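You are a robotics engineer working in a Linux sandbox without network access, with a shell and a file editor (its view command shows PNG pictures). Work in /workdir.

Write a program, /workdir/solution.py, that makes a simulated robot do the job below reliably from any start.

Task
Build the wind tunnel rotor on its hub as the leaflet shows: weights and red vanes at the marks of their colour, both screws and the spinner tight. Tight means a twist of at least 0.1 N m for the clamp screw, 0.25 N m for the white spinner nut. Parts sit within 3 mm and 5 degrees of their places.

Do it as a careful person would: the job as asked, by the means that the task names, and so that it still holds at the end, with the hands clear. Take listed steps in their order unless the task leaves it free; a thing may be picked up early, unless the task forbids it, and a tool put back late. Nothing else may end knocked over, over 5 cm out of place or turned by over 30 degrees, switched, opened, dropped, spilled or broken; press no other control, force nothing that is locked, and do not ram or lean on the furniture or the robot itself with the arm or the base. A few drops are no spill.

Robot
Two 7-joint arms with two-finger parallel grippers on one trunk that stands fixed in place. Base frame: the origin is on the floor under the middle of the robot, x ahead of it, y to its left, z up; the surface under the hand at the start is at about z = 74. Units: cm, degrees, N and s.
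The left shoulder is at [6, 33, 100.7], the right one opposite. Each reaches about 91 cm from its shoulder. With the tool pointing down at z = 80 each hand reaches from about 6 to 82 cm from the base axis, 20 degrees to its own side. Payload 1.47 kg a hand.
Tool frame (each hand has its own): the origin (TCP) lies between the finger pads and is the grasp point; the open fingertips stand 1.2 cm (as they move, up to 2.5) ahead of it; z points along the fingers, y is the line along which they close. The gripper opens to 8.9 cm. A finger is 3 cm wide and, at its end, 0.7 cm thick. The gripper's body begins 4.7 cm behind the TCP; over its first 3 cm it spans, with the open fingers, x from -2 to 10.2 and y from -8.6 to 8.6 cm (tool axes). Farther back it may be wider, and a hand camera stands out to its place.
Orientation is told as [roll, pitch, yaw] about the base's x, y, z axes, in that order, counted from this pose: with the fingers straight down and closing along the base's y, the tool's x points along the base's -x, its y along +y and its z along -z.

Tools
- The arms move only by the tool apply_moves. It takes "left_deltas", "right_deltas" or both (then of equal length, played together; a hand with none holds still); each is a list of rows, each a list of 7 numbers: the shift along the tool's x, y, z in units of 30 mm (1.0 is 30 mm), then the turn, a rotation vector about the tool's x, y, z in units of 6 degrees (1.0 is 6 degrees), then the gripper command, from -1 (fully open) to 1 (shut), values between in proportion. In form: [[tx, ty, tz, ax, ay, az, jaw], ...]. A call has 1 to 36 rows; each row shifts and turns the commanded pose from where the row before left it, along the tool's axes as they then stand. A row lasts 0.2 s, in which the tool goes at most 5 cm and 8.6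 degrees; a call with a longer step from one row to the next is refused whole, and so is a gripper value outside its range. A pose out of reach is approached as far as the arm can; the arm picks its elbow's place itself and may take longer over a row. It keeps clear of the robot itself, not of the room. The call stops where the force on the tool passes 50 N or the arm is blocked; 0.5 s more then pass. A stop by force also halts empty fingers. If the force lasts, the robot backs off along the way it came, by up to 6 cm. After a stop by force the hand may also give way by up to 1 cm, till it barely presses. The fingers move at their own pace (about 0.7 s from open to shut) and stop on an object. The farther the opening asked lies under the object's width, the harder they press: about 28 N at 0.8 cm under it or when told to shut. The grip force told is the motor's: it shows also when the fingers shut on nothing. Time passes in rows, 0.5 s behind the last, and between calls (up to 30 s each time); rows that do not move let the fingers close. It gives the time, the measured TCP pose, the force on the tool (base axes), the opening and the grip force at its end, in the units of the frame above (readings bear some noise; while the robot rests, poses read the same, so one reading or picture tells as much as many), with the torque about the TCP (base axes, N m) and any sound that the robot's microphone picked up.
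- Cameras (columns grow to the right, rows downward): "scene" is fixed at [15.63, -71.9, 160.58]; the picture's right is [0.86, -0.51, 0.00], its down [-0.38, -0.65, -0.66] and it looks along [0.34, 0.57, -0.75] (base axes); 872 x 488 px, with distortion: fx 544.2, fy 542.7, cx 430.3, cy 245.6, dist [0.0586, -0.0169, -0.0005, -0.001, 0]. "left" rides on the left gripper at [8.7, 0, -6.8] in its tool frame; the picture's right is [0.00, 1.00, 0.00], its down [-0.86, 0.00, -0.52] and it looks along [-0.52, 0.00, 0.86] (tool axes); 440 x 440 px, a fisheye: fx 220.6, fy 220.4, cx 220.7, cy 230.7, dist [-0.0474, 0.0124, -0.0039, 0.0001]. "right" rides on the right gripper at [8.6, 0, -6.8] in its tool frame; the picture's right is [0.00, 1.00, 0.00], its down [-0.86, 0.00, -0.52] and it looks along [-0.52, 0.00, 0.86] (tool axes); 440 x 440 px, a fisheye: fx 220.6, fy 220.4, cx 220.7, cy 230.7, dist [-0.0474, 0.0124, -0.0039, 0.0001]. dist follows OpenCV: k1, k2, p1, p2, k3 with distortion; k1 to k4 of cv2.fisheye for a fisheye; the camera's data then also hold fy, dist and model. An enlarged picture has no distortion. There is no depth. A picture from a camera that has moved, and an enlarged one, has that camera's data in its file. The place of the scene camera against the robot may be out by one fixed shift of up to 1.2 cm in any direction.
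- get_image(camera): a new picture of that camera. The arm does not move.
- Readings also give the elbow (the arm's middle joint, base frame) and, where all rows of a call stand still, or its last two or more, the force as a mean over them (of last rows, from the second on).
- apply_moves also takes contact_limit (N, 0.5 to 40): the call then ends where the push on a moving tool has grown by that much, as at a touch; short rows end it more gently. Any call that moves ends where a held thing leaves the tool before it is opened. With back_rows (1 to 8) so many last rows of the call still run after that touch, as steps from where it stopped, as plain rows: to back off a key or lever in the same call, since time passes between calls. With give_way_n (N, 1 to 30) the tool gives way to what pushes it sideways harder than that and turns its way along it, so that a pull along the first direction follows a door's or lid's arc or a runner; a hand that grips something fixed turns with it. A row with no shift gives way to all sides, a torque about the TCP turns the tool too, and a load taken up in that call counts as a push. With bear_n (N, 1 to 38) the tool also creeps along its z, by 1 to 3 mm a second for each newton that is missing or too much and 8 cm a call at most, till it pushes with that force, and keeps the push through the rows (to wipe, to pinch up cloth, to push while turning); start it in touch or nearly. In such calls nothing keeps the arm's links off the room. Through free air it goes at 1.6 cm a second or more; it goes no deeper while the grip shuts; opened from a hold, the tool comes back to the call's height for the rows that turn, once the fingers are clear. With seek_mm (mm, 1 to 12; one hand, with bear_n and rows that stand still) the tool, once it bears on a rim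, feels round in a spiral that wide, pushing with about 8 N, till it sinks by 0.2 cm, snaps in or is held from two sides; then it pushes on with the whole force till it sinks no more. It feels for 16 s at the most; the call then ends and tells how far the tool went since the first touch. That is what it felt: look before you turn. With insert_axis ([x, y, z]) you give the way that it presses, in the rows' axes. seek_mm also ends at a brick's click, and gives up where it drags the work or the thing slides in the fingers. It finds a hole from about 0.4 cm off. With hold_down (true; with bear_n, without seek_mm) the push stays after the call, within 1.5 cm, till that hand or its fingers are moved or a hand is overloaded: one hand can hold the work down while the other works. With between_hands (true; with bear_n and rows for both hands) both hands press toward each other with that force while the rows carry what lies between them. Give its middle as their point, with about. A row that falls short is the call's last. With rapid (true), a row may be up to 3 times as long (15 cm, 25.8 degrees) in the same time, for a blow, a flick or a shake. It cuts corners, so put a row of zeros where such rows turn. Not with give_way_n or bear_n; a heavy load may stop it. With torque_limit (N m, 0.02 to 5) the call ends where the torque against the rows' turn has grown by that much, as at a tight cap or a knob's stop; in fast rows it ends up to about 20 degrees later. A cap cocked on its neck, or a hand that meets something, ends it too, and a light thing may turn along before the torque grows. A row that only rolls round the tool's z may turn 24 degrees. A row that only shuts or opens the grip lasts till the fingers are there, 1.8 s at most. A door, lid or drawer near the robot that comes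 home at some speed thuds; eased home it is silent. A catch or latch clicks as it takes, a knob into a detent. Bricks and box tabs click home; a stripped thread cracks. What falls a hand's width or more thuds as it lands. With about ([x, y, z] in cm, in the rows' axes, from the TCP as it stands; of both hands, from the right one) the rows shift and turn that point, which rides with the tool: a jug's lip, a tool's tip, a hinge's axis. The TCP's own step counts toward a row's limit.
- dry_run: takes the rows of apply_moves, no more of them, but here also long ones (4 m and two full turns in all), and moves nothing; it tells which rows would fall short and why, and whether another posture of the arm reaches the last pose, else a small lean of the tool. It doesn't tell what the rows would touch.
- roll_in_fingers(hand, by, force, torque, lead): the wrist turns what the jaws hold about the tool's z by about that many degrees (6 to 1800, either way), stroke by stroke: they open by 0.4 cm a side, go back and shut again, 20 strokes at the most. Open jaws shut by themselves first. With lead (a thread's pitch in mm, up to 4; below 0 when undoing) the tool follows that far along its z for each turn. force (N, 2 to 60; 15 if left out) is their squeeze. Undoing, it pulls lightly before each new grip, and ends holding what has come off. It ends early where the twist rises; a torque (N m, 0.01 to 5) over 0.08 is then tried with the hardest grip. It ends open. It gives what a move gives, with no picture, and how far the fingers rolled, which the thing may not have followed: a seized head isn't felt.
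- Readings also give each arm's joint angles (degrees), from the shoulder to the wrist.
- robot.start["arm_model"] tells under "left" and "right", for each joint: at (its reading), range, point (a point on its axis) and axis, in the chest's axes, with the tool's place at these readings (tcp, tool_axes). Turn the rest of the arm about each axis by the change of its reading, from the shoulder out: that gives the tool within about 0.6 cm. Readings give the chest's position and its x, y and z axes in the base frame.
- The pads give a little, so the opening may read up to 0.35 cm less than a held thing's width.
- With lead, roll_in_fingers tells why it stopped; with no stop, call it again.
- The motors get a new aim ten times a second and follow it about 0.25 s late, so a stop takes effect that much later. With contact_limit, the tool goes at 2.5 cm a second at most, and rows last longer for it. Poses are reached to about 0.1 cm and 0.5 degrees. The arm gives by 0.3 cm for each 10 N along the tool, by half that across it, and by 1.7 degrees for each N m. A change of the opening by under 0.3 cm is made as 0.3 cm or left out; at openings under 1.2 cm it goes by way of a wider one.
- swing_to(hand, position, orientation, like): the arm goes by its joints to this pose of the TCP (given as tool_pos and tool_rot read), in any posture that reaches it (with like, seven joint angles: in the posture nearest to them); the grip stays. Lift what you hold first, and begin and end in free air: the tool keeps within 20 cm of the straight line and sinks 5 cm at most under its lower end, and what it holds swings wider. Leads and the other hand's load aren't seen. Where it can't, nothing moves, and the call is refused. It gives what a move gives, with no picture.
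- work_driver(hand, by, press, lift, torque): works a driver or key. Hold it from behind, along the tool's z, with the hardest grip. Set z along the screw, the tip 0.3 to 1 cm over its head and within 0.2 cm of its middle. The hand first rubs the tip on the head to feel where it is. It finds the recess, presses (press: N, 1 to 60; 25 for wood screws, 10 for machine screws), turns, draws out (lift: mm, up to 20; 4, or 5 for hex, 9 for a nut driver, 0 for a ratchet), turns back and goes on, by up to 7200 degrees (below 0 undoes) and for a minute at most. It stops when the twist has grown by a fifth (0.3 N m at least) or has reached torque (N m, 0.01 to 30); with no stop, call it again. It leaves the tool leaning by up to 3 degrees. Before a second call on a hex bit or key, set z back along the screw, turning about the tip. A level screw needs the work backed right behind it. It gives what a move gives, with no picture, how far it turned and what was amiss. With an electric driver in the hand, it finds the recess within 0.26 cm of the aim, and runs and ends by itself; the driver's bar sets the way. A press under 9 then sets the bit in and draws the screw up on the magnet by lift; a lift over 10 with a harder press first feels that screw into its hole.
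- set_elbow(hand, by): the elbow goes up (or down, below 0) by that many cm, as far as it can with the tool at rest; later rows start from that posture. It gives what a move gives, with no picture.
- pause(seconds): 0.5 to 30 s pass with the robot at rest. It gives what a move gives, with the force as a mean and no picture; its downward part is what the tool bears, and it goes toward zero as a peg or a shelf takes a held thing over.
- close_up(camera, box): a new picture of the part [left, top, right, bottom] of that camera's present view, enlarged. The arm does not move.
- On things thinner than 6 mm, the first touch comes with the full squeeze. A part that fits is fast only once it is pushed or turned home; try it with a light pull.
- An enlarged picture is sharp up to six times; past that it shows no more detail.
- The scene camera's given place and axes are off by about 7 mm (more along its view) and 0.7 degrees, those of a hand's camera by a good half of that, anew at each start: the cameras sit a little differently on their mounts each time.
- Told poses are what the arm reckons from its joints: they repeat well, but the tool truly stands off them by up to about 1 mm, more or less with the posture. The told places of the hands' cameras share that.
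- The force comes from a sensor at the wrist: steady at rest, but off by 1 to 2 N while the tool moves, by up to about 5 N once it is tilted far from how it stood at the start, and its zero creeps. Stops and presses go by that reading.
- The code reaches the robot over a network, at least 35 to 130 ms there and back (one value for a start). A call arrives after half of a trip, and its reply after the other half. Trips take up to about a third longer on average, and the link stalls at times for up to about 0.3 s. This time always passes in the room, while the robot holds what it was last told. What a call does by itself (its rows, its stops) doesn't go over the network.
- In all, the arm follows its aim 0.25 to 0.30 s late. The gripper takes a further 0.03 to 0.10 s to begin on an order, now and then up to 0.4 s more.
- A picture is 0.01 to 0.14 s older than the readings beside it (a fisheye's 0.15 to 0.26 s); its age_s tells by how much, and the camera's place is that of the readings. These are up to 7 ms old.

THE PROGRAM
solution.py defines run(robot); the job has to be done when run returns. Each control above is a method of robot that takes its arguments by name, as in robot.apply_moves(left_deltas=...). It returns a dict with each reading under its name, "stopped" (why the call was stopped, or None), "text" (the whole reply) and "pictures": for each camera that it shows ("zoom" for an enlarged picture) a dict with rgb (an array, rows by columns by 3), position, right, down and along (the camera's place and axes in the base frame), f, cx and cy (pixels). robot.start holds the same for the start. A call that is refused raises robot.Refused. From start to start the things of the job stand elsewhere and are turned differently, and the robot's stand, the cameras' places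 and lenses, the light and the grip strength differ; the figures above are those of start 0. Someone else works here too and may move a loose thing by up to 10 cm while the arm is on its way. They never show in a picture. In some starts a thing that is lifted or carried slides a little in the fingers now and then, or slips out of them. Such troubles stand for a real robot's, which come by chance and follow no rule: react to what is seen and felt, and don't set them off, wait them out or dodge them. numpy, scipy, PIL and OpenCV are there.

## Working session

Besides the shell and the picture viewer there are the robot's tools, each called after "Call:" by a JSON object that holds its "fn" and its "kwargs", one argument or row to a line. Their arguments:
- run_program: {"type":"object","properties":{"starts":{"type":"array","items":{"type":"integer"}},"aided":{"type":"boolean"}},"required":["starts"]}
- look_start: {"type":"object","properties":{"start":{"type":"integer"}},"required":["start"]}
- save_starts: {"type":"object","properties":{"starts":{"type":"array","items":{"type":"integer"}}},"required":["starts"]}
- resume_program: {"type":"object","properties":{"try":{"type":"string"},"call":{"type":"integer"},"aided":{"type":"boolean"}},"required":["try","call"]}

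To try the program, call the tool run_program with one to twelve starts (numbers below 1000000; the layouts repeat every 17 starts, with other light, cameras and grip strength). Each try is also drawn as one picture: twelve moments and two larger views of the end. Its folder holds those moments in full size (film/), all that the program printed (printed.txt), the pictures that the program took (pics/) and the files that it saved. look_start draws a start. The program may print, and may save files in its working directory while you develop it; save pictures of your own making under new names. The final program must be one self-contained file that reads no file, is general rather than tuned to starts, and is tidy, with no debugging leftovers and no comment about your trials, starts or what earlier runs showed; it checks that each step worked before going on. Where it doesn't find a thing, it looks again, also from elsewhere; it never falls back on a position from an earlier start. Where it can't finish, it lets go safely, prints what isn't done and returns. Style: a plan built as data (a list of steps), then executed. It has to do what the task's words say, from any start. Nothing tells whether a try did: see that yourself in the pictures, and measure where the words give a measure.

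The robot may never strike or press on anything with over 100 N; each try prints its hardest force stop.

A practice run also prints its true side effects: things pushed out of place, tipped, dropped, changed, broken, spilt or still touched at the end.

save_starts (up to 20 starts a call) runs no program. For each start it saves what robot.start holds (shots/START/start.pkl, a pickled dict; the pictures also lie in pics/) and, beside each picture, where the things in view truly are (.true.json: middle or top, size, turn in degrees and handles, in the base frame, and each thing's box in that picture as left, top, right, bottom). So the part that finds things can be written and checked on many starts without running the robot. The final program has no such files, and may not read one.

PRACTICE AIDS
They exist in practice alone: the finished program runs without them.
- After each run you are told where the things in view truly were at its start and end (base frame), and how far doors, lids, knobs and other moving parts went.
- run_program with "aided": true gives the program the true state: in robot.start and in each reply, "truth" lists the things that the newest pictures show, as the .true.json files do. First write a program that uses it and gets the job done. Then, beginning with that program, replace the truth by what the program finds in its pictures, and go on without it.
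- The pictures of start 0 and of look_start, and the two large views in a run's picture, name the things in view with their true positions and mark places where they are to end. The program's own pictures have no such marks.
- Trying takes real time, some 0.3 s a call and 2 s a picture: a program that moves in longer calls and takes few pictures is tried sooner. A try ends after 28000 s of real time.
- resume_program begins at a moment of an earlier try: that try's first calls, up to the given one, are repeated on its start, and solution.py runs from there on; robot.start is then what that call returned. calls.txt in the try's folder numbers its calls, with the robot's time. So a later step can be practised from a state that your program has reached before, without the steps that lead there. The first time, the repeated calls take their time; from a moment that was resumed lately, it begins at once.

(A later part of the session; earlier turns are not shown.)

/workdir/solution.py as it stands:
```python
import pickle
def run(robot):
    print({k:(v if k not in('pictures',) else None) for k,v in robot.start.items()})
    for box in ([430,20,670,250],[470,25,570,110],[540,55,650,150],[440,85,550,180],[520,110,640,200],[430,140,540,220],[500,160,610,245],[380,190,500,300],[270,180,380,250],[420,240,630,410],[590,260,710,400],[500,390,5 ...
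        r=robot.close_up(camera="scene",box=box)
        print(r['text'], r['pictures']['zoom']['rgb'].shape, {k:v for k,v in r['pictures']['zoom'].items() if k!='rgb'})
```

View /workdir/v/m0.png

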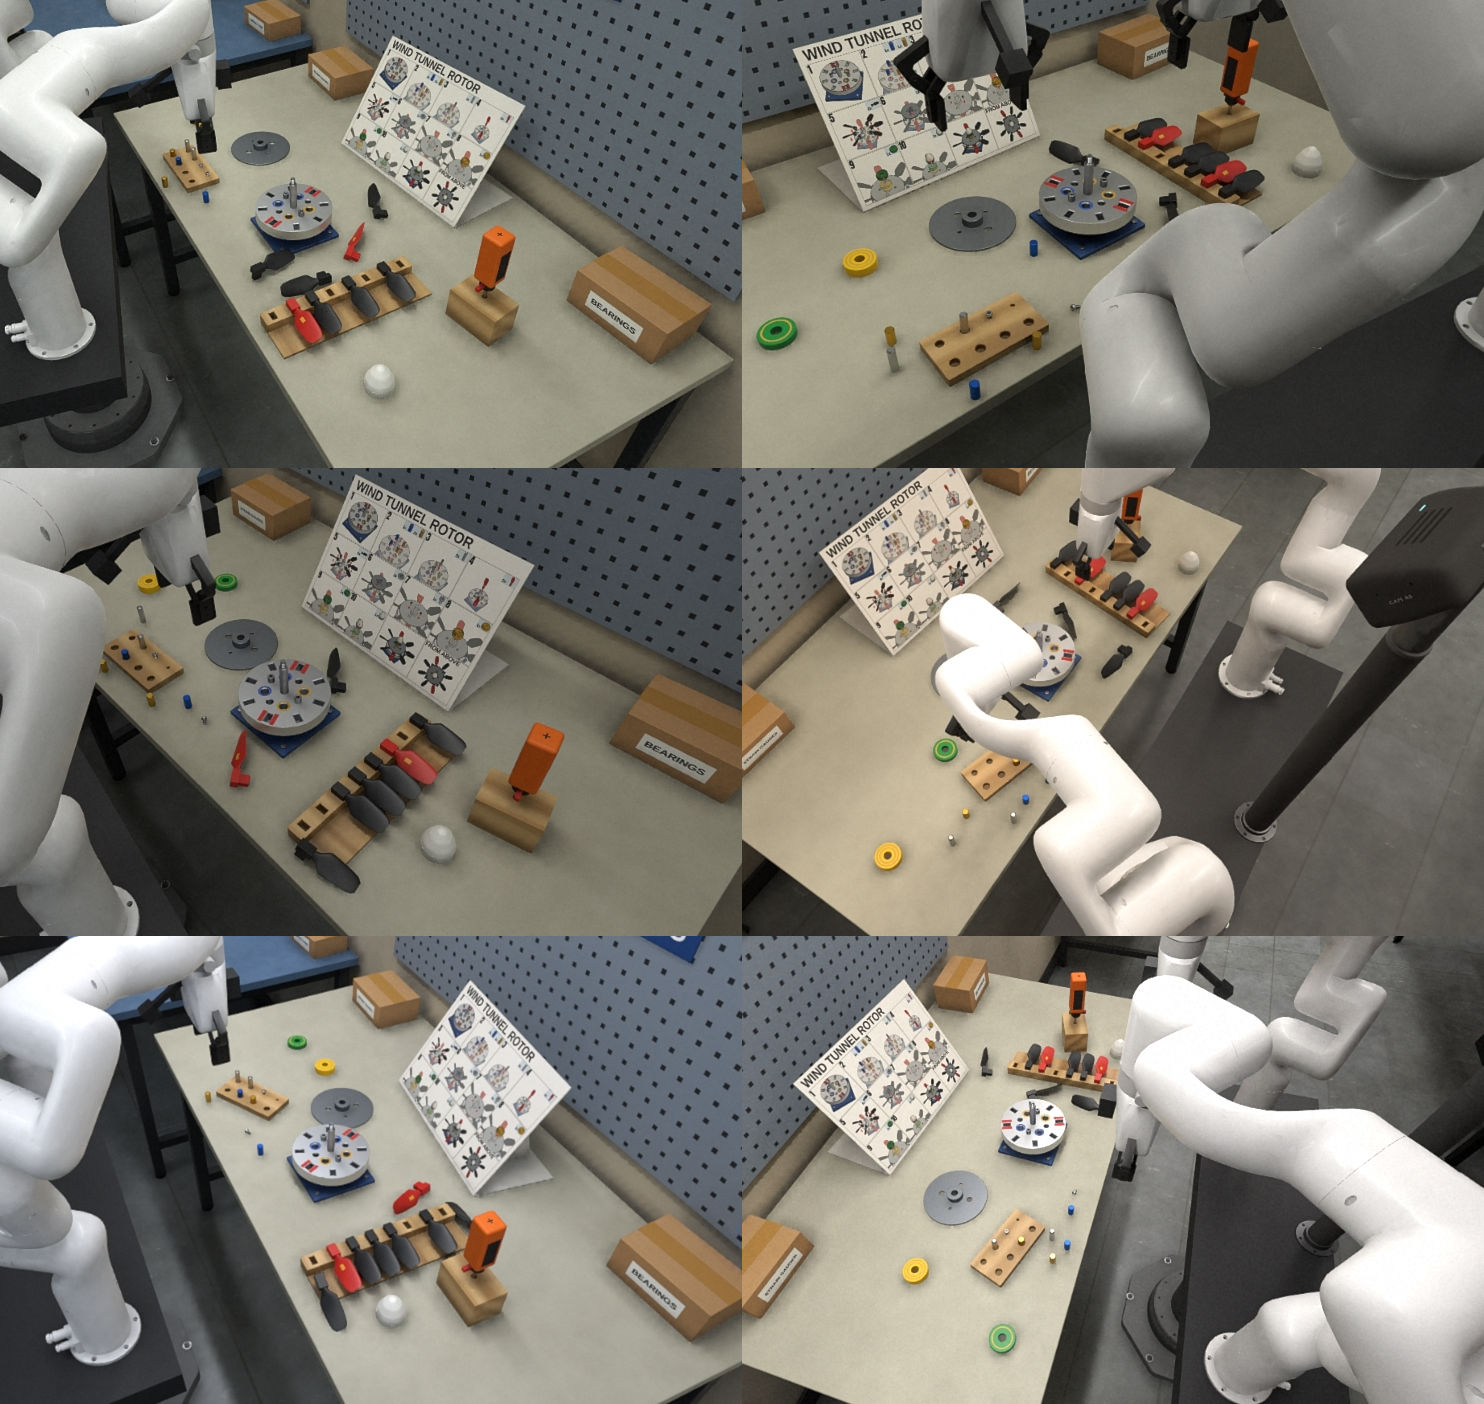

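View /workdir/v/m1.png

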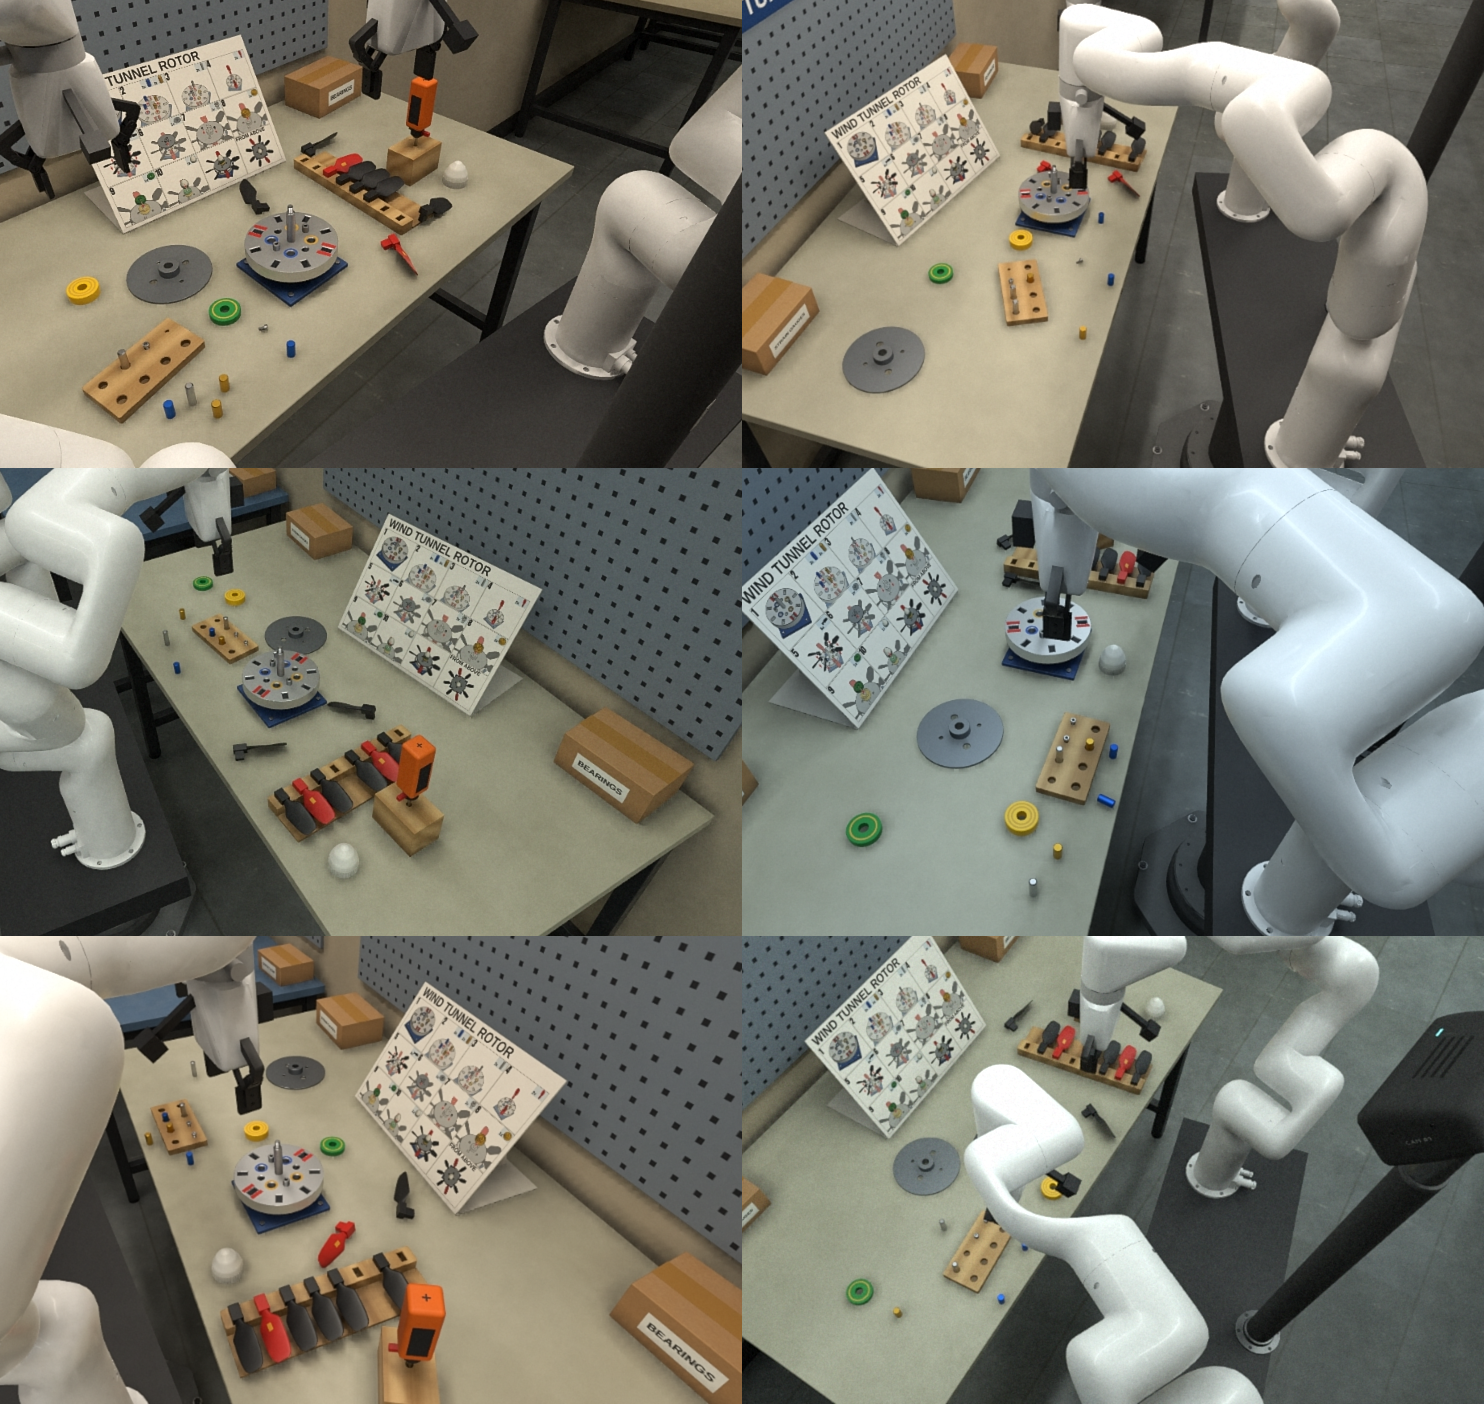

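View /workdir/v/m2.png

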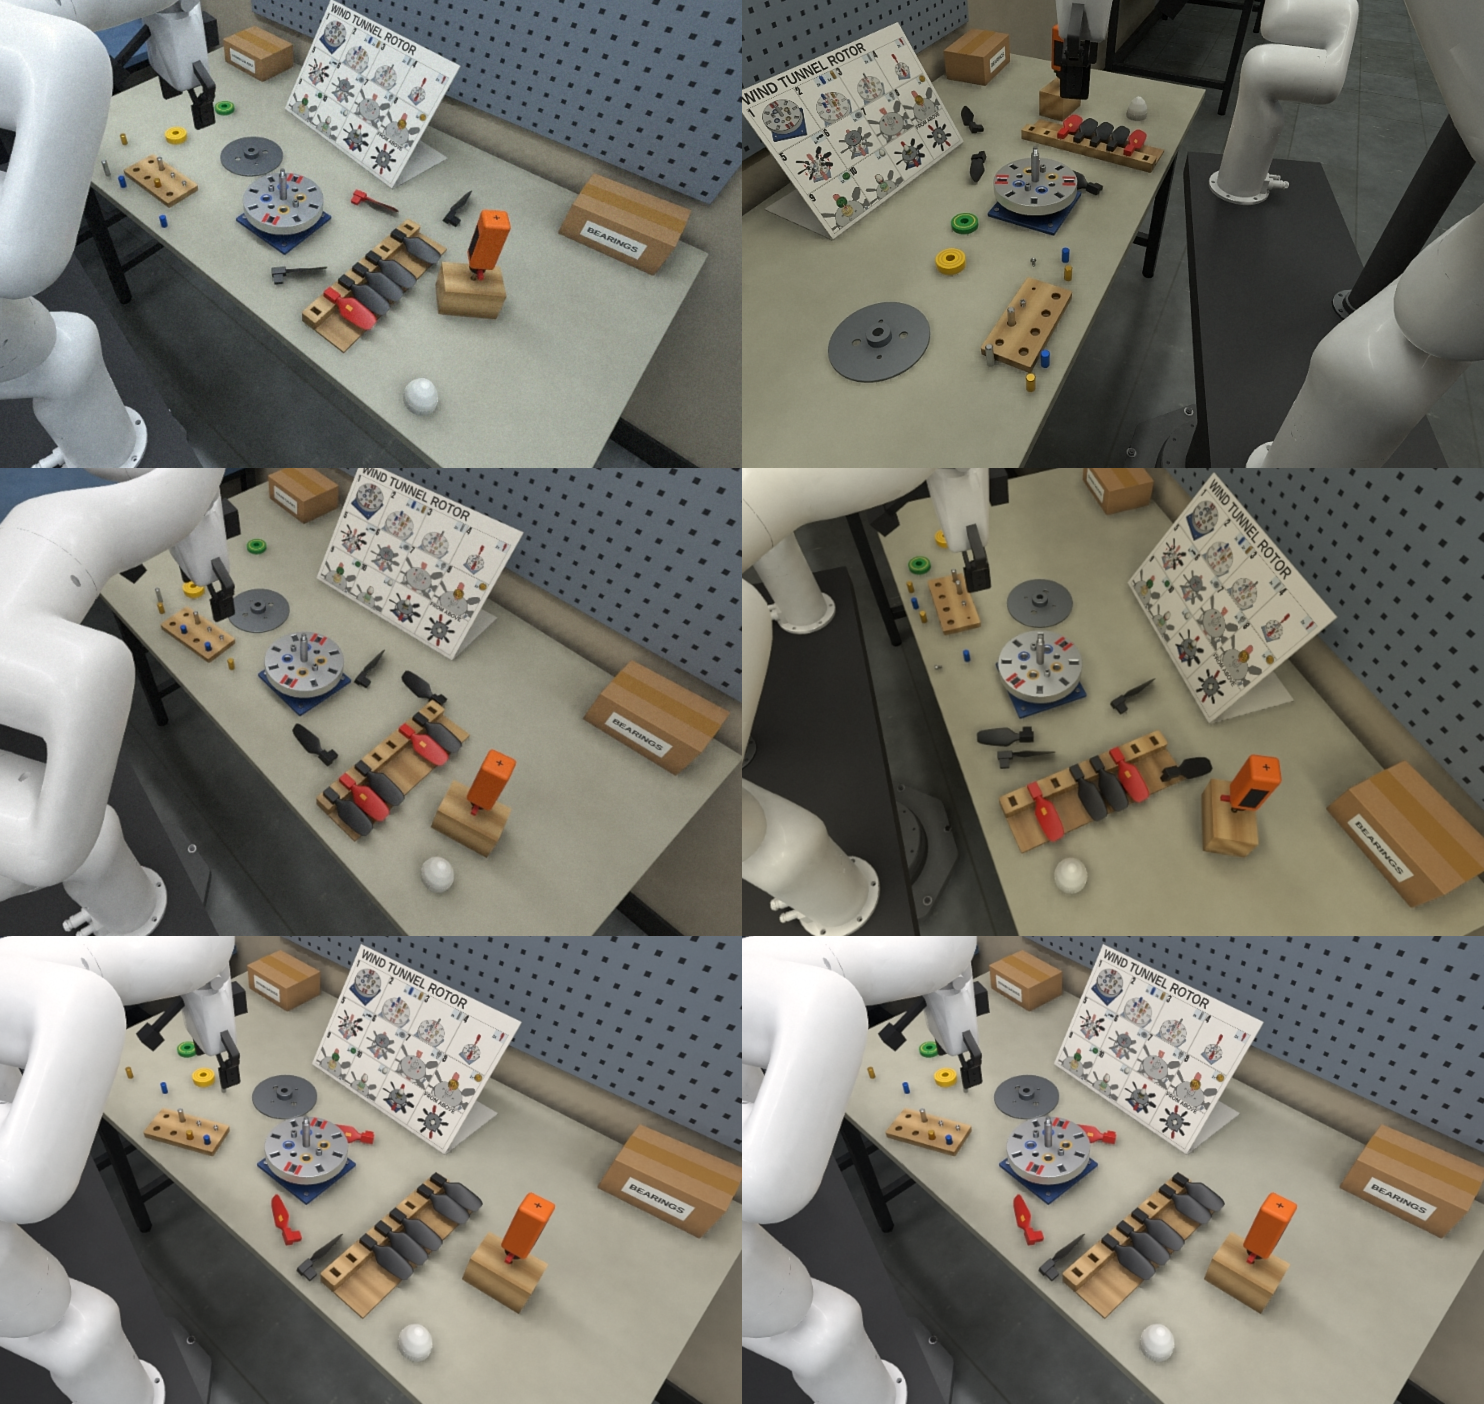

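```bash
cd /workdir; python3 -c "
import pickle
for i in range(17):
    s=pickle.load(open(f'shots/{i}/start.pkl','rb'))
    import json
    T={}
    for c in ('scene','left','right'):
        for t in json.load(open(f'shots/{i}/pics/000_{c}.true.json'))['things']:
            T[(t['name'],tuple(t['centre']))]=t
    print(i,s['left_tool_pos'],s['right_tool_pos'],s['pictures']['scene']['position'],s['chest position'])
    print('   ','; '.join('%s %s y%d t%d'%(''.join(w[:3] for w in t['name'].split()[:2]),' '.join('%g'%x for x in t['centre']),t['yaw'],t['tilt']) for k,t in sorted(T.items())))
"
```

```text
0 [32.67, 21.53, 116.08] [38.9, -4.57, 106.69] [ 15.63 -71.9  160.58] [-0.0, 0.0, 100.68]
    blarot 45.5 -27.4 75.1 y14 t76; blarot 54.1 -34.3 76.6 y-76 t0; blarot 58.2 -33.3 76.6 y-76 t0; blarot 62.2 -32.3 76.6 y-76 t0; blarot 70.4 -30.3 76.6 y-76 t0; blarot 74.5 -29.3 76.6 y-76 t0; blubal 37.5 31.7 75.4 y97 t0; blubal 38.9 9.6 76 y-51 t0; brabal 32.3 41.5 75.4 y-33 t0; brabal 36.3 12.9 76 y-51 t0; redgau 43.5 -16.6 75.1 y77 t76; redgau 67.1 -3.5 75.1 y136 t76; rotcla 61.4 15.4 75 y8 t0; stedow 36.9 18.8 76.8 y-51 t0; stedow 49.7 24.7 76.2 y-67 t0; yelpow 47.4 31.1 74.9 y30 t0
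1 [38.17, 8.7, 111.04] [37.74, -26.8, 110.29] [  29.83 -122.24  171.21] [-0.01, 0.0, 100.69]
    blarot 48.8 -26.7 75.2 y27 t9; blarot 53.8 -33.7 75.1 y-172 t76; blarot 54.5 -44.1 76.6 y-77 t0; blarot 62.7 -42.2 76.6 y-77 t0; blarot 70.9 -40.3 76.6 y-77 t0; blarot 77.4 -12.5 75.1 y79 t76; blubal 34.4 15 76 y-76 t0; blubal 38.8 -0.3 75.4 y-139 t0; brabal 30.1 8.5 75.4 y18 t0; brabal 33.4 19.1 76 y-76 t0; redgau 50.4 -45.1 76.6 y-77 t0; redgau 68.4 -24.8 75.1 y54 t76; rotcla 56.1 18.3 75 y110 t0; stedow 37.4 20.1 76.8 y-76 t0; stedow 38.5 16 76.8 y-76 t0; yelpow 42.9 36.3 74.9 y131 t0
2 [40.52, 32.24, 111.71] [39.14, 1.2, 112.53] [-19.21  57.65 147.12] [0.0, 0.02, 100.69]
    blarot 49.5 -22.4 76.6 y-81 t0; blarot 50.8 -7 75.1 y142 t76; blarot 57.8 -21.1 76.6 y-81 t0; blarot 62 -20.5 76.6 y-81 t0; blarot 74.4 -18.6 76.6 y-81 t0; blarot 76.2 -2.1 75.1 y26 t76; blubal 31.8 39.3 75.4 y-44 t0; blubal 53.6 19 75.4 y30 t0; brabal 35.4 28.1 75.4 y158 t0; brabal 46.3 46.2 75.4 y-178 t0; redgau 53.7 -21.7 76.6 y-81 t0; redgau 70.3 -19.2 76.6 y-81 t0; rotcla 66.3 24.7 75 y-64 t0; stedow 41.2 47.4 76.2 y42 t0; stedow 42 36.4 76.8 y-82 t0; yelpow 64.5 45.4 74.9 y-71 t0
3 [35.66, 16.22, 116.79] [35.29, -17.05, 110.82] [ 11.21 -75.84 159.5 ] [0.01, -0.01, 100.71]
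    blarot 38.1 -45.4 74.8 y-69 t20; blarot 48 -41.2 76.6 y-80 t0; blarot 52.2 -40.5 76.6 y-80 t0; blarot 56.3 -39.8 76.6 y-80 t0; blarot 65.4 -13.2 75.1 y53 t76; blarot 68.7 -37.6 76.6 y-80 t0; blubal 32.6 14.8 76 y-81 t0; blubal 36.9 -3.2 75.4 y45 t0; brabal 27.9 15.4 75.4 y-176 t0; brabal 31.5 1.4 75.4 y-83 t0; redgau 38.5 -20.6 75.1 y50 t76; redgau 60.5 -39 76.6 y-80 t0; rotcla 54.4 5.8 75 y19 t0; stedow 36.8 15.5 76.8 y-81 t0; stedow 40.8 24.7 76.2 y-157 t0; yelpow 47.6 35.2 74.9 y-4 t0
4 [39.94, 23.4, 110.26] [42.09, -19.22, 107.64] [  2.88  63.61 206.46] [0.02, -0.02, 100.7]
    blarot 34.6 -19.8 75.1 y80 t76; blarot 40.5 -38.1 76.6 y-99 t0; blarot 44.7 -38.8 76.6 y-99 t0; blarot 50.7 -23.8 75.1 y138 t76; blarot 61.3 -41.4 76.6 y-99 t0; blarot 67.2 -22.4 75.1 y-97 t76; blubal 31.9 15.1 75.4 y-33 t0; blubal 33.4 21.8 75.4 y57 t0; brabal 39.8 15.7 76 y-107 t0; brabal 42.4 31.1 75.4 y-169 t0; redgau 36.4 -37.5 76.6 y-99 t0; redgau 53 -40.1 76.6 y-99 t0; rotcla 63.7 2.5 75 y179 t0; stedow 33.2 26.9 76.2 y14 t0; stedow 41.3 37.6 76.2 y6 t0; yelpow 50.7 46.8 74.9 y88 t0
5 [37.02, 12.79, 113.31] [37.25, -12.19, 114.94] [  14.37 -102.36  178.27] [0.0, -0.01, 100.69]
    blarot 44.9 -44.5 75.2 y-91 t18; blarot 54.4 -39.7 76.6 y-90 t0; blarot 58.6 -39.7 76.6 y-90 t0; blarot 62.8 -39.6 76.6 y-90 t0; blarot 71.2 -39.5 76.6 y-90 t0; blarot 79.1 -37.4 74.9 y87 t14; blubal 48.2 -1.3 75.4 y-54 t0; blubal 50.7 18.7 76 y-60 t0; brabal 43.3 22 75.4 y-14 t0; brabal 52.8 15.1 76 y-60 t0; redgau 50.2 -39.7 76.6 y-90 t0; redgau 71.9 -27.6 75.1 y-163 t76; rotcla 72.5 5.5 75 y77 t0; stedow 52.2 24.5 76.8 y-60 t0; stedow 54.3 20.9 76.8 y-60 t0; yelpow 75.5 21.6 74.9 y35 t0
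6 [35.69, 16.08, 111.77] [34.78, -18.01, 111.58] [ 38.    59.43 166.7 ] [-0.01, 0.01, 100.7]
    blarot 48 -26.6 75.1 y-6 t76; blarot 52.1 -38.8 76.6 y-90 t0; blarot 56.3 -38.8 76.6 y-90 t0; blarot 61.6 -27.4 75.1 y-144 t76; blarot 68.9 -38.7 76.6 y-90 t0; blarot 82.5 -34.8 75.1 y-72 t76; blubal 43.7 18 75.4 y-29 t0; blubal 45 9 75.4 y21 t0; brabal 46 22 75.4 y-128 t0; brabal 53.8 20.3 76 y-109 t0; redgau 47.9 -38.8 76.6 y-90 t0; redgau 64.7 -38.7 76.6 y-90 t0; rotcla 73.4 12.5 75 y-89 t0; stedow 47.5 17 76.2 y-40 t0; stedow 59.1 23 76.8 y-109 t0; yelpow 74.1 32.7 74.9 y126 t0
7 [50.16, 24.27, 106.53] [35.82, -15.75, 113.67] [-15.1   37.33 145.79] [0.01, 0.0, 100.71]
    blarot 44.6 -39.6 75.2 y-79 t18; blarot 54.4 -34.2 76.6 y-85 t0; blarot 58.6 -33.8 76.6 y-85 t0; blarot 62.8 -33.5 76.6 y-85 t0; blarot 71.5 -11.9 75.1 y-11 t76; blarot 80.2 -37.2 75.1 y-87 t76; blubal 32.3 5.7 75.4 y-16 t0; blubal 33.8 25.7 75.4 y-77 t0; brabal 29.8 20.3 75.4 y83 t0; brabal 33 17.3 75.4 y-167 t0; redgau 38.4 -23.7 75.1 y160 t76; redgau 67 -33.1 76.6 y-85 t0; rotcla 61.1 12.9 75 y-170 t0; stedow 33.7 22.3 76.2 y-159 t0; stedow 44.7 27.8 76.8 y-72 t0; yelpow 65.3 27.4 74.9 y-9 t0
8 [46.24, 1.06, 109.19] [47.39, -42.46, 106.58] [ 44.82  93.94 177.1 ] [0.01, 0.03, 100.7]
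    blarot 31.8 -51.5 76.6 y-107 t0; blarot 39.9 -53.9 76.6 y-107 t0; blarot 43.9 -55.1 76.6 y-107 t0; blarot 47.9 -56.3 76.6 y-107 t0; blarot 56 -58.7 76.6 y-107 t0; blarot 60.4 -62 76.3 y78 t74; blubal 38.5 -4 75.4 y50 t0; blubal 40.9 -24.4 75.4 y118 t0; brabal 44.1 11.2 75.4 y-48 t0; brabal 55.9 -2.2 76 y-76 t0; redgau 35.2 -37.9 75.1 y122 t76; redgau 53.2 -41.8 75.1 y140 t76; rotcla 82.4 19.4 75 y-152 t0; stedow 58 6.9 76.8 y-76 t0; stedow 59 2.9 76.8 y-76 t0; yelpow 59.4 -15.7 74.9 y85 t0
9 [36.62, 13.81, 116.61] [35.66, -16.17, 116.74] [   9.17 -109.18  174.24] [0.02, 0.02, 100.71]
    blarot 37.8 -43.7 76.6 y-80 t0; blarot 38.5 -25.3 75.1 y-19 t76; blarot 46.1 -42.2 76.6 y-80 t0; blarot 54.3 -40.7 76.6 y-80 t0; blarot 61.3 -22.5 74.9 y128 t14; blarot 62.6 -39.3 76.6 y-80 t0; blubal 30.7 6.4 75.4 y83 t0; blubal 42.3 14.7 76 y-76 t0; brabal 38.3 26.3 75.4 y-175 t0; brabal 43.3 10.6 76 y-76 t0; redgau 41.9 -43 76.6 y-80 t0; redgau 58.5 -40 76.6 y-80 t0; rotcla 61.6 7.4 75 y-81 t0; stedow 31.5 17.3 76.2 y-55 t0; stedow 46.4 15.7 76.8 y-76 t0; yelpow 53.4 28.4 74.9 y-108 t0
10 [41.74, 20.01, 114.27] [36.0, -15.42, 109.37] [ 32.63  72.47 158.78] [0.0, -0.0, 100.69]
    blarot 33.1 -37.5 76.6 y-95 t0; blarot 41.4 -38.2 76.6 y-95 t0; blarot 45.6 -38.6 76.6 y-95 t0; blarot 49.8 -39 76.6 y-95 t0; blarot 58.7 -30.1 75.1 y167 t76; blarot 64.7 -48 75.1 y-128 t76; blubal 33.6 21.7 74.7 y-108 t90; blubal 33.7 12.1 75.4 y-80 t0; brabal 37.9 12.2 76 y-97 t0; brabal 39.7 32.4 75.4 y-137 t0; redgau 37.2 -37.9 76.6 y-95 t0; redgau 54 -39.4 76.6 y-95 t0; rotcla 61.4 12.5 75 y35 t0; stedow 42.1 39 76.2 y-151 t0; stedow 42.6 15.9 76.8 y-97 t0; yelpow 46.5 27.7 74.9 y1 t0
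11 [43.04, 17.01, 106.52] [35.52, -16.53, 110.35] [ 14.54 -69.41 147.88] [-0.0, -0.02, 100.7]
    blarot 27.3 -31.3 76.6 y-98 t0; blarot 35.7 -32.5 76.6 y-98 t0; blarot 39.8 -33 76.6 y-98 t0; blarot 44 -33.6 76.6 y-98 t0; blarot 52.3 -34.7 76.6 y-98 t0; blarot 67.7 -18.9 75.1 y51 t76; blubal 35.4 12.1 75.4 y-84 t0; blubal 35.5 26.9 76 y-96 t0; brabal 30.1 22.7 75.4 y53 t0; brabal 35.1 22.8 76 y-96 t0; redgau 31.5 -31.9 76.6 y-98 t0; redgau 49.2 -21.7 75.1 y-155 t76; rotcla 71.8 31.5 75 y-176 t0; stedow 39.7 26.5 76.8 y-96 t0; stedow 48.6 43.1 76.2 y-174 t0; yelpow 51.8 13.8 74.9 y-39 t0
12 [38.64, 6.52, 115.15] [35.8, -29.32, 111.12] [ 17.69  48.99 206.63] [-0.0, 0.02, 100.69]
    blarot 30 -55.1 76.6 y-93 t0; blarot 35.1 -37 75.1 y142 t76; blarot 38.4 -55.6 76.6 y-93 t0; blarot 42.6 -55.8 76.6 y-93 t0; blarot 55.2 -56.5 76.6 y-93 t0; blarot 65.3 -63 75.1 y-108 t76; blubal 40.4 -0.8 75.4 y-53 t0; blubal 40.7 11.9 75.4 y-152 t0; brabal 46.4 -8.3 75.4 y15 t0; brabal 59.5 21.7 75.4 y122 t0; redgau 34.2 -55.4 76.6 y-93 t0; redgau 51 -56.3 76.6 y-93 t0; rotcla 69.4 -12.3 75 y1 t0; stedow 52 9.3 76.8 y172 t0; stedow 58.8 1.1 76.2 y-43 t0; yelpow 39.6 -16.5 74.9 y-175 t0
13 [41.19, 21.19, 115.74] [36.87, -13.15, 112.98] [  9.9  -77.31 157.15] [0.01, -0.0, 100.7]
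    blarot 49.6 -24.1 75.1 y-32 t76; blarot 55 -36.5 76.6 y-80 t0; blarot 59.2 -35.8 76.6 y-80 t0; blarot 63.3 -35 76.6 y-80 t0; blarot 71.6 -33.5 76.6 y-80 t0; blarot 89.7 -30.2 75.1 y16 t76; blubal 33 22.2 75.4 y111 t0; blubal 34.6 4.8 75.4 y-165 t0; brabal 39 15.9 76 y-79 t0; brabal 40.1 37.3 75.4 y-8 t0; redgau 50.9 -37.3 76.6 y-80 t0; redgau 75 -17.9 75.1 y-72 t76; rotcla 63.2 14.1 75 y77 t0; stedow 31.8 28 76.2 y165 t0; stedow 42.3 20.8 76.8 y-79 t0; yelpow 51.7 31.8 74.9 y-10 t0
14 [38.06, 9.19, 117.24] [39.57, -29.3, 111.41] [ 32.89  69.32 145.34] [-0.01, 0.02, 100.7]
    blarot 33.1 -44.4 76.6 y-107 t0; blarot 37.2 -45.7 76.6 y-107 t0; blarot 40.5 -28.3 75.1 y-27 t76; blarot 41.2 -46.9 76.6 y-107 t0; blarot 64.5 -29.7 75.1 y93 t76; blarot 71.1 -50.7 75.1 y-58 t76; blubal 40.1 19.8 75.4 y17 t0; blubal 40.2 -3.6 75.4 y-86 t0; brabal 39 1 75.4 y40 t0; brabal 41.5 24.3 75.4 y15 t0; redgau 29.1 -43.2 76.6 y-107 t0; redgau 45.2 -48.1 76.6 y-107 t0; rotcla 66.7 19.6 75 y-69 t0; stedow 46.6 14 76.8 y-105 t0; stedow 48.3 21.2 76.2 y144 t0; yelpow 60.8 1.1 74.9 y-80 t0
15 [41.48, 20.45, 116.86] [35.72, -16.1, 115.73] [ 15.69 -73.52 166.37] [0.01, -0.01, 100.7]
    blarot 45.2 -40.4 76.6 y-81 t0; blarot 49.1 -24 75.1 y99 t76; blarot 53.4 -39 76.6 y-81 t0; blarot 70 -36.3 76.6 y-81 t0; blarot 71.2 -14.6 75.1 y21 t76; blarot 76.8 -25.3 75.1 y98 t76; blubal 40.6 18.7 76 y-74 t0; blubal 42.9 10.6 76 y-74 t0; brabal 39.4 29.5 75.4 y163 t0; brabal 45 3.8 75.4 y99 t0; redgau 49.3 -39.7 76.6 y-81 t0; redgau 65.9 -37 76.6 y-81 t0; rotcla 59.6 16.9 75 y89 t0; stedow 40.7 33.2 76.2 y-12 t0; stedow 44.6 19.8 76.8 y-74 t0; yelpow 49.5 32.2 74.9 y-68 t0
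16 [34.03, 19.35, 116.94] [37.98, -9.64, 117.29] [ 29.69 -63.69 164.23] [0.02, 0.01, 100.7]
    blarot 39.8 -12.9 75.1 y164 t76; blarot 42.2 -19.1 75.1 y-16 t76; blarot 50 -30.1 76.6 y-84 t0; blarot 54.2 -29.7 76.6 y-84 t0; blarot 67.9 -12.3 75.1 y16 t76; blarot 69.7 -31.2 75.2 y2 t18; blubal 29.9 27.3 75.4 y-134 t0; blubal 37.4 8.4 75.4 y-46 t0; brabal 29.9 32.9 75.4 y117 t0; brabal 30.9 22.5 75.4 y152 t0; redgau 41.7 -31.1 76.6 y-84 t0; redgau 58.4 -29.2 76.6 y-84 t0; rotcla 57.8 19.7 75 y139 t0; stedow 40.5 27.4 76.8 y-90 t0; stedow 40.5 31.6 76.8 y-90 t0; yelpow 41.9 48.1 74.9 y-148 t0
```

```bash
cd /workdir; cat > base0.py <<'EOF'
import time, pickle
import numpy as np, cv2
from scipy.spatial.transform import Rotation as Rot
R0=np.diag([-1.,1,-1])
def rmat(rpy): return Rot.from_euler('xyz',rpy,degrees=True).as_matrix()@R0
def rpy(R): return Rot.from_matrix(R@R0).as_euler('xyz',degrees=True)
class B:
    def __init__(s,robot):
        s.r=robot; s.last=robot.start; s.jaw={'left':-1,'right':-1}; s.log=[]
    def pose(s,h): return np.array(s.last[h+'_tool_pos']),rmat(s.last[h+'_tool_rot'])
    def rows(s,h,p,R,step=4,ang=8):
        p0,Ra=s.pose(h); rv=Rot.from_matrix(Ra.T@R).as_rotvec()
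        n=max(1,int(np.ceil(max(np.linalg.norm(p-p0)/step,np.degrees(np.linalg.norm(rv))/ang))))
        out=[]
        for i in range(n):
            Ri=Ra@Rot.from_rotvec(rv*i/n).as_matrix()
            out.append([float(x) for x in (*(Ri.T@(p-p0)/n/3),*(np.degrees(rv)/n/6),s.jaw[h])])
        return out
    def go(s,h,p,e,step=4,**k):
        p=np.array(p,float); R=e if np.shape(e)==(3,3) else rmat(e)
        rows=s.rows(h,p,R,step); t=time.time()
        for i in range(0,len(rows),36):
            s.last=s.r.apply_moves(**{h+'_deltas':rows[i:i+36]},**k)
        print('go',h,p,len(rows),s.last[h+'_tool_pos'],s.last[h+'_tool_rot'],s.last[h+'_force'],s.last['stopped'],list(s.last['pictures']),'t',s.last['time_s'],'real %.1f'%(time.time()-t))
        return s.last
    def grip(s,h,j):
        s.jaw[h]=j
        s.last=s.r.apply_moves(**{h+'_deltas':[[0,0,0,0,0,0,j]]})
        print('grip',j,s.last[h+'_gripper_width'],s.last[h+'_gripper_force'],s.last['time_s'])
    def pic(s,h,box=None):
        t=time.time()
        r=s.r.get_image(camera=h) if box is None else s.r.close_up(camera=h,box=box)
        p=list(r['pictures'].values())[0]
        print('pic',h,box,r['text'][:100],p['rgb'].shape,{k:v for k,v in p.items() if k!='rgb'},'real %.1f'%(time.time()-t))
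        return p
EOF
cat base0.py > solution.py; cat >> solution.py <<'EOF'
def run(robot):
    b=B(robot)
    print([x for x in dir(robot) if not x.startswith('_')])
    r=b.go('right',[50,-4,98],[0,0,0]); print(r['text']); print(r.keys())
    r=b.go('right',[50,-4,98],[0,0,0])
    b.pic('right'); b.pic('right',[110,110,330,330]); b.pic('right',[183,183,257,257]); b.pic('right',[300,100,420,220]); b.pic('right',[20,20,420,420])
    print(robot.dry_run(right_deltas=[[-12,0,0,0,0,0,-1]]))
    print(robot.dry_run(right_deltas=[[0,0,0,0,0,10,-1]]*3+[[0,0,0,0,0,-10,-1]]*6))
    for j in (-.5,0,.5,.6,.62,.7,.8,.9,1,-1): b.grip('right',j)
EOF
```

```text
(no output)
```

Call:
{"fn": "run_program", "kwargs": {
  "starts": [0]
}}

```text
start 0: the program ran to its end; ended at 14 s after 19 calls; force stops 0; side effects: none; picture: runs/003_start0/film.png
truly, at the start (base frame, cm): brass balance weight middle [32.3, 41.5, 75.4], turned -33.0 degrees; brass balance weight middle [36.3, 12.9, 76.0], turned -51.0 degrees; blue balance weight middle [37.5, 31.7, 75.4], turned 97.0 degrees; blue balance weight middle [38.9, 9.6, 76.0], turned -51.0 degrees; steel dowel pin middle [49.7, 24.7, 76.2], turned -67.0 degrees; steel dowel pin middle [36.9, 18.8, 76.8], turned -51.0 degrees; black rotor vane middle [58.2, -33.3, 76.6], turned -76.0 degrees; black rotor vane middle [70.4, -30.3, 76.6], turned -76.0 degrees; red gauge vane middle [43.5, -16.6, 75.1], turned 77.0 degrees; black rotor vane middle [62.2, -32.3, 76.6], turned -76.0 degrees; black rotor vane middle [74.5, -29.3, 76.6], turned -76.0 degrees; black rotor vane middle [54.1, -34.3, 76.6], turned -76.0 degrees; red gauge vane middle [67.1, -3.5, 75.1], turned 136.0 degrees; black rotor vane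 middle [45.5, -27.4, 75.1], turned 14.0 degrees; rotor clamp disc middle [61.4, 15.4, 75.0], turned 8.0 degrees; yellow power ring middle [47.4, 31.1, 74.9], turned 30.0 degrees
truly, at the end (base frame, cm): brass balance weight middle [32.3, 41.5, 75.4], turned -33.0 degrees; brass balance weight middle [36.3, 12.9, 76.0], turned -51.0 degrees; blue balance weight middle [37.5, 31.7, 75.4], turned 97.0 degrees; blue balance weight middle [38.9, 9.6, 76.0], turned -51.0 degrees; steel dowel pin middle [49.7, 24.7, 76.2], turned -67.0 degrees; steel dowel pin middle [36.9, 18.8, 76.8], turned -51.0 degrees; black rotor vane middle [58.2, -33.3, 76.6], turned -76.0 degrees; black rotor vane middle [70.4, -30.3, 76.6], turned -76.0 degrees; red gauge vane middle [43.5, -16.6, 75.1], turned 77.0 degrees; black rotor vane middle [62.2, -32.3, 76.6], turned -76.0 degrees; black rotor vane middle [74.5, -29.3, 76.6], turned -76.0 degrees; black rotor vane middle [54.1, -34.3, 76.6], turned -76.0 degrees; red gauge vane middle [67.1, -3.5, 75.1], turned 136.0 degrees; black rotor vane middle [45.5, -27.4, 75.1], turned 14.0 degrees; rotor clamp disc middle [61.4, 15.4, 75.0], turned 8.0 degrees; yellow power ring middle [47.4, 31.1, 74.9], turned 30.0 degrees
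0.6, 'cx': 220.7, 'cy': 230.7, 'fy': 220.4, 'dist': array([-0.0474,  0.0124, -0.0039,  0.0001]), 'model': 'fisheye', 'age_s': 0.168} real 0.6
pic right [110, 110, 330, 330] 1.56 times; it has an f, cx and cy of its own (440, 440, 3) {'position': array([ 41.24,  -3.83, 104.64]), 'right': array([-6.e-04,  1.e+00, -0.e+00]), 'down': array([8.559e-01, 4.000e-04, 5.171e-01]), 'along': array([ 5.171e-01,  3.000e-04, -8.559e-01]), 'f': 344.6, 'cx': 221.5, 'cy': 246.2, 'age_s': 0.188} real 0.5
pic right [183, 183, 257, 257] 5.77 times; it has an f, cx and cy of its own (440, 440, 3) {'position': array([ 41.24,  -3.83, 104.65]), 'right': array([-5.e-04,  1.e+00, -0.e+00]), 'down': array([8.559e-01, 4.000e-04, 5.171e-01]), 'along': array([ 5.171e-01,  3.000e-04, -8.559e-01]), 'f': 1272.8, 'cx': 224.1, 'cy': 284.6, 'age_s': 0.175} real 0.5
pic right [300, 100, 420, 220] 0.95 times; it has an f, cx and cy of its own (440, 440, 3) {'position': array([ 41.25,  -3.83, 104.65]), 'right': array([-5.e-04,  1.e+00, -0.e+00]), 'down': array([8.559e-01, 3.000e-04, 5.171e-01]), 'along': array([ 5.171e-01,  3.000e-04, -8.559e-01]), 'f': 210.2, 'cx': -10.9, 'cy': 450.6, 'age_s': 0.161} real 0.5
pic right [20, 20, 420, 420] 0.47 times; it has an f, cx and cy of its own (440, 440, 3) {'position': array([ 41.25,  -3.83, 104.65]), 'right': array([-4.e-04,  1.e+00, -0.e+00]), 'down': array([8.559e-01, 3.000e-04, 5.171e-01]), 'along': array([ 5.171e-01,  2.000e-04, -8.559e-01]), 'f': 102.6, 'cx': 219.8, 'cy': 219.8, 'age_s': 0.181} real 0.5
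{'stopped': None, 'text': 'right hand would fall short: row 1 (row 1: the arm is stretched; short by 17.6 cm and 0.0 degrees; no clear posture reaches the last pose from here)', 'right hand would fall short': 'row 1 (row 1: the arm is stretched; short by 17.6 cm and 0.0 degrees; no clear posture reaches the last pose from here)', 'pictures': {}}
{'stopped': None, 'text': 'right hand would fall short: row 8, 9 (row 8: joint 7 at its end (1 is at the shoulder); short by 0.2 cm and 46.0 degrees; another posture of the arm reaches the last pose)', 'right hand would fall short': 'row 8, 9 (row 8: joint 7 at its end (1 is at the shoulder); short by 0.2 cm and 46.0 degrees; another posture of the arm reaches the last pose)', 'pictures': {}}
grip -0.5 6.66 0.1 4.2
grip 0 4.39 0.1 5.2
grip 0.5 2.21 0.2 6.3
grip 0.6 1.8 0.1 7.4
grip 0.62 1.8 0.0 8.2
grip 0.7 1.29 0.1 9.3
grip 0.8 0.82 0.1 10.3
grip 0.9 0.41 0.0 11.7
grip 1 0.0 22.8 12.8
grip -1 8.87 0.0 14.3
```

```bash
cd /workdir; head -c 3500 runs/003_start0/printed.txt; cat runs/003_start0/calls.txt | cut -c1-200 | head -8; ls runs/003_start0/pics | tr '\n' ' '; cat > mont.py <<'EOF'
import sys,cv2,numpy as np
# usage: mont.py out ncols scale files...
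out,nc,sc=sys.argv[1],int(sys.argv[2]),float(sys.argv[3])
ims=[]
for f in sys.argv[4:]:
    im=cv2.imread(f); im=cv2.resize(im,None,fx=sc,fy=sc,interpolation=cv2.INTER_AREA if sc<1 else cv2.INTER_CUBIC)
    cv2.putText(im,f.split('/')[-1][:-4][:28],(3,12),0,0.42,(255,0,255),1); ims.append(im)
H=max(i.shape[0] for i in ims); W=max(i.shape[1] for i in ims)
ims=[cv2.copyMakeBorder(i,0,H-i.shape[0],0,W-i.shape[1],0) for i in ims]
while len(ims)%nc: ims.append(np.zeros_like(ims[0]))
cv2.imwrite(out,np.vstack([np.hstack(ims[i:i+nc]) for i in range(0,len(ims),nc)]))
EOF
python3 mont.py v/a.png 3 1 $(ls runs/003_start0/pics/*.png | sed -n 4,9p)
```

```text
['Refused', 'start']
go right [50. -4. 98.] 4 [50.08, -4.0, 97.99] [0.0, 0.1, 0.0] [-0.1, 0.4, 0.3] None [] t 1.5 real 1.0
time_s: 1.5
left_tool_pos: [32.66, 21.54, 116.08]
left_tool_rot: [0.0, -0.2, -0.1]
left_force: [-0.1, 0.1, -0.1]
left_wrist_torque: [-0.02, -0.02, 0.0]
left_gripper_width: 8.87
left_gripper_force: 0.0
left_joint angles: [52.5, -35.3, -17.6, 114.3, -10.3, 99.4, -143.9]
left_elbow: [-0.58, 44.2, 127.51]
right_tool_pos: [50.08, -4.0, 97.99]
right_tool_rot: [0.0, 0.1, 0.0]
right_force: [-0.1, 0.4, 0.3]
right_wrist_torque: [-0.06, -0.03, 0.01]
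right_gripper_width: 8.87
right_gripper_force: 0.0
right_joint angles: [33.0, 10.6, 0.4, 101.7, 0.0, 67.7, -146.6]
right_elbow: [14.81, -27.2, 128.49]
right joints allow a turn about the tool's z of: [320.0, -30.0]
chest position: [-0.0, 0.0, 100.68]
chest axes: [[1.0, 0.0, 0.0], [0.0, 1.0, 0.0], [0.0, 0.0, 1.0]]
dict_keys(['stopped', 'text', 'time_s', 'left_tool_pos', 'left_tool_rot', 'left_force', 'left_wrist_torque', 'left_gripper_width', 'left_gripper_force', 'left_joint angles', 'left_elbow', 'right_tool_pos', 'right_tool_rot', 'right_force', 'right_wrist_torque', 'right_gripper_width', 'right_gripper_force', 'right_joint angles', 'right_elbow', "right joints allow a turn about the tool's z of", 'chest position', 'chest axes', 'pictures'])
go right [50. -4. 98.] 1 [49.94, -3.96, 97.98] [0.0, 0.0, 0.0] [0.1, 0.3, 0.1] None [] t 2.3 real 0.6
pic right None taken (440, 440, 3) {'position': array([ 41.24,  -3.83, 104.64]), 'right': array([-6.e-04,  1.e+00, -0.e+00]), 'down': array([8.559e-01, 4.000e-04, 5.171e-01]), 'along': array([ 5.171e-01,  3.000e-04, -8.559e-01]), 'f': 220.6, 'cx': 220.7, 'cy': 230.7, 'fy': 220.4, 'dist': array([-0.0474,  0.0124, -0.0039,  0.0001]), 'model': 'fisheye', 'age_s': 0.168} real 0.6
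pic right [110, 110, 330, 330] 1.56 times; it has an f, cx and cy of its own (440, 440, 3) {'position': array([ 41.24,  -3.83, 104.64]), 'right': array([-6.e-04,  1.e+00, -0.e+00]), 'down': array([8.559e-01, 4.000e-04, 5.171e-01]), 'along': array([ 5.171e-01,  3.000e-04, -8.559e-01]), 'f': 344.6, 'cx': 221.5, 'cy': 246.2, 'age_s': 0.188} real 0.5
pic right [183, 183, 257, 257] 5.77 times; it has an f, cx and cy of its own (440, 440, 3) {'position': array([ 41.24,  -3.83, 104.65]), 'right': array([-5.e-04,  1.e+00, -0.e+00]), 'down': array([8.559e-01, 4.000e-04, 5.171e-01]), 'along': array([ 5.171e-01,  3.000e-04, -8.559e-01]), 'f': 1272.8, 'cx': 224.1, 'cy': 284.6, 'age_s': 0.175} real 0.5
pic right [300, 100, 420, 220] 0.95 times; it has an f, cx and cy of its own (440, 440, 3) {'position': array([ 41.25,  -3.83, 104.65]), 'right': array([-5.e-04,  1.e+00, -0.e+00]), 'down': array([8.559e-01, 3.000e-04, 5.171e-01]), 'along': array([ 5.171e-01,  3.000e-04, -8.559e-01]), 'f': 210.2, 'cx': -10.9, 'cy': 450.6, 'age_s': 0.161} real 0.5
pic right [20, 20, 420, 420] 0.47 times; it has an f, cx and cy of its own (440, 440, 3) {'position': array([ 41.25,  -3.83, 104.65]), 'right': array([-4.e-04,  1.e+00, -0.e+00]), 'down': array([8.559e-01, 3.000e-04, 5.171e-01]), 'along': array([ 5.171e-01,  2.000e-04, -8.559e-01]), 'f': 102.6, 'cx': 219.8, 'cy': 219.8, 'age_s': 0.181} real 0.5
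{'stopped': None, 'text': 'right hand would fall short: row 1 (row 1: the arm is stretched; short by 17.6 cm and 0.0 degrees; no clear posture reaches the last pose from here)', 'right hand would fall short': 'row 1 (row 1: the arm is stretched; short by 17.6 cm and 0.0 degrees; no clear posture reache1 1.5 s apply_moves
2 2.3 s apply_moves
3 2.4 s get_image
4 2.5 s close_up
5 2.7 s close_up
6 2.8 s close_up
7 2.9 s close_up
8 3.0 s dry_run
000_left.json 000_left.png 000_right.json 000_right.png 000_scene.json 000_scene.png 003_right.json 003_right.png 004_zoom.json 004_zoom.png 005_zoom.json 005_zoom.png 006_zoom.json 006_zoom.png 007_zoom.json 007_zoom.png 
```

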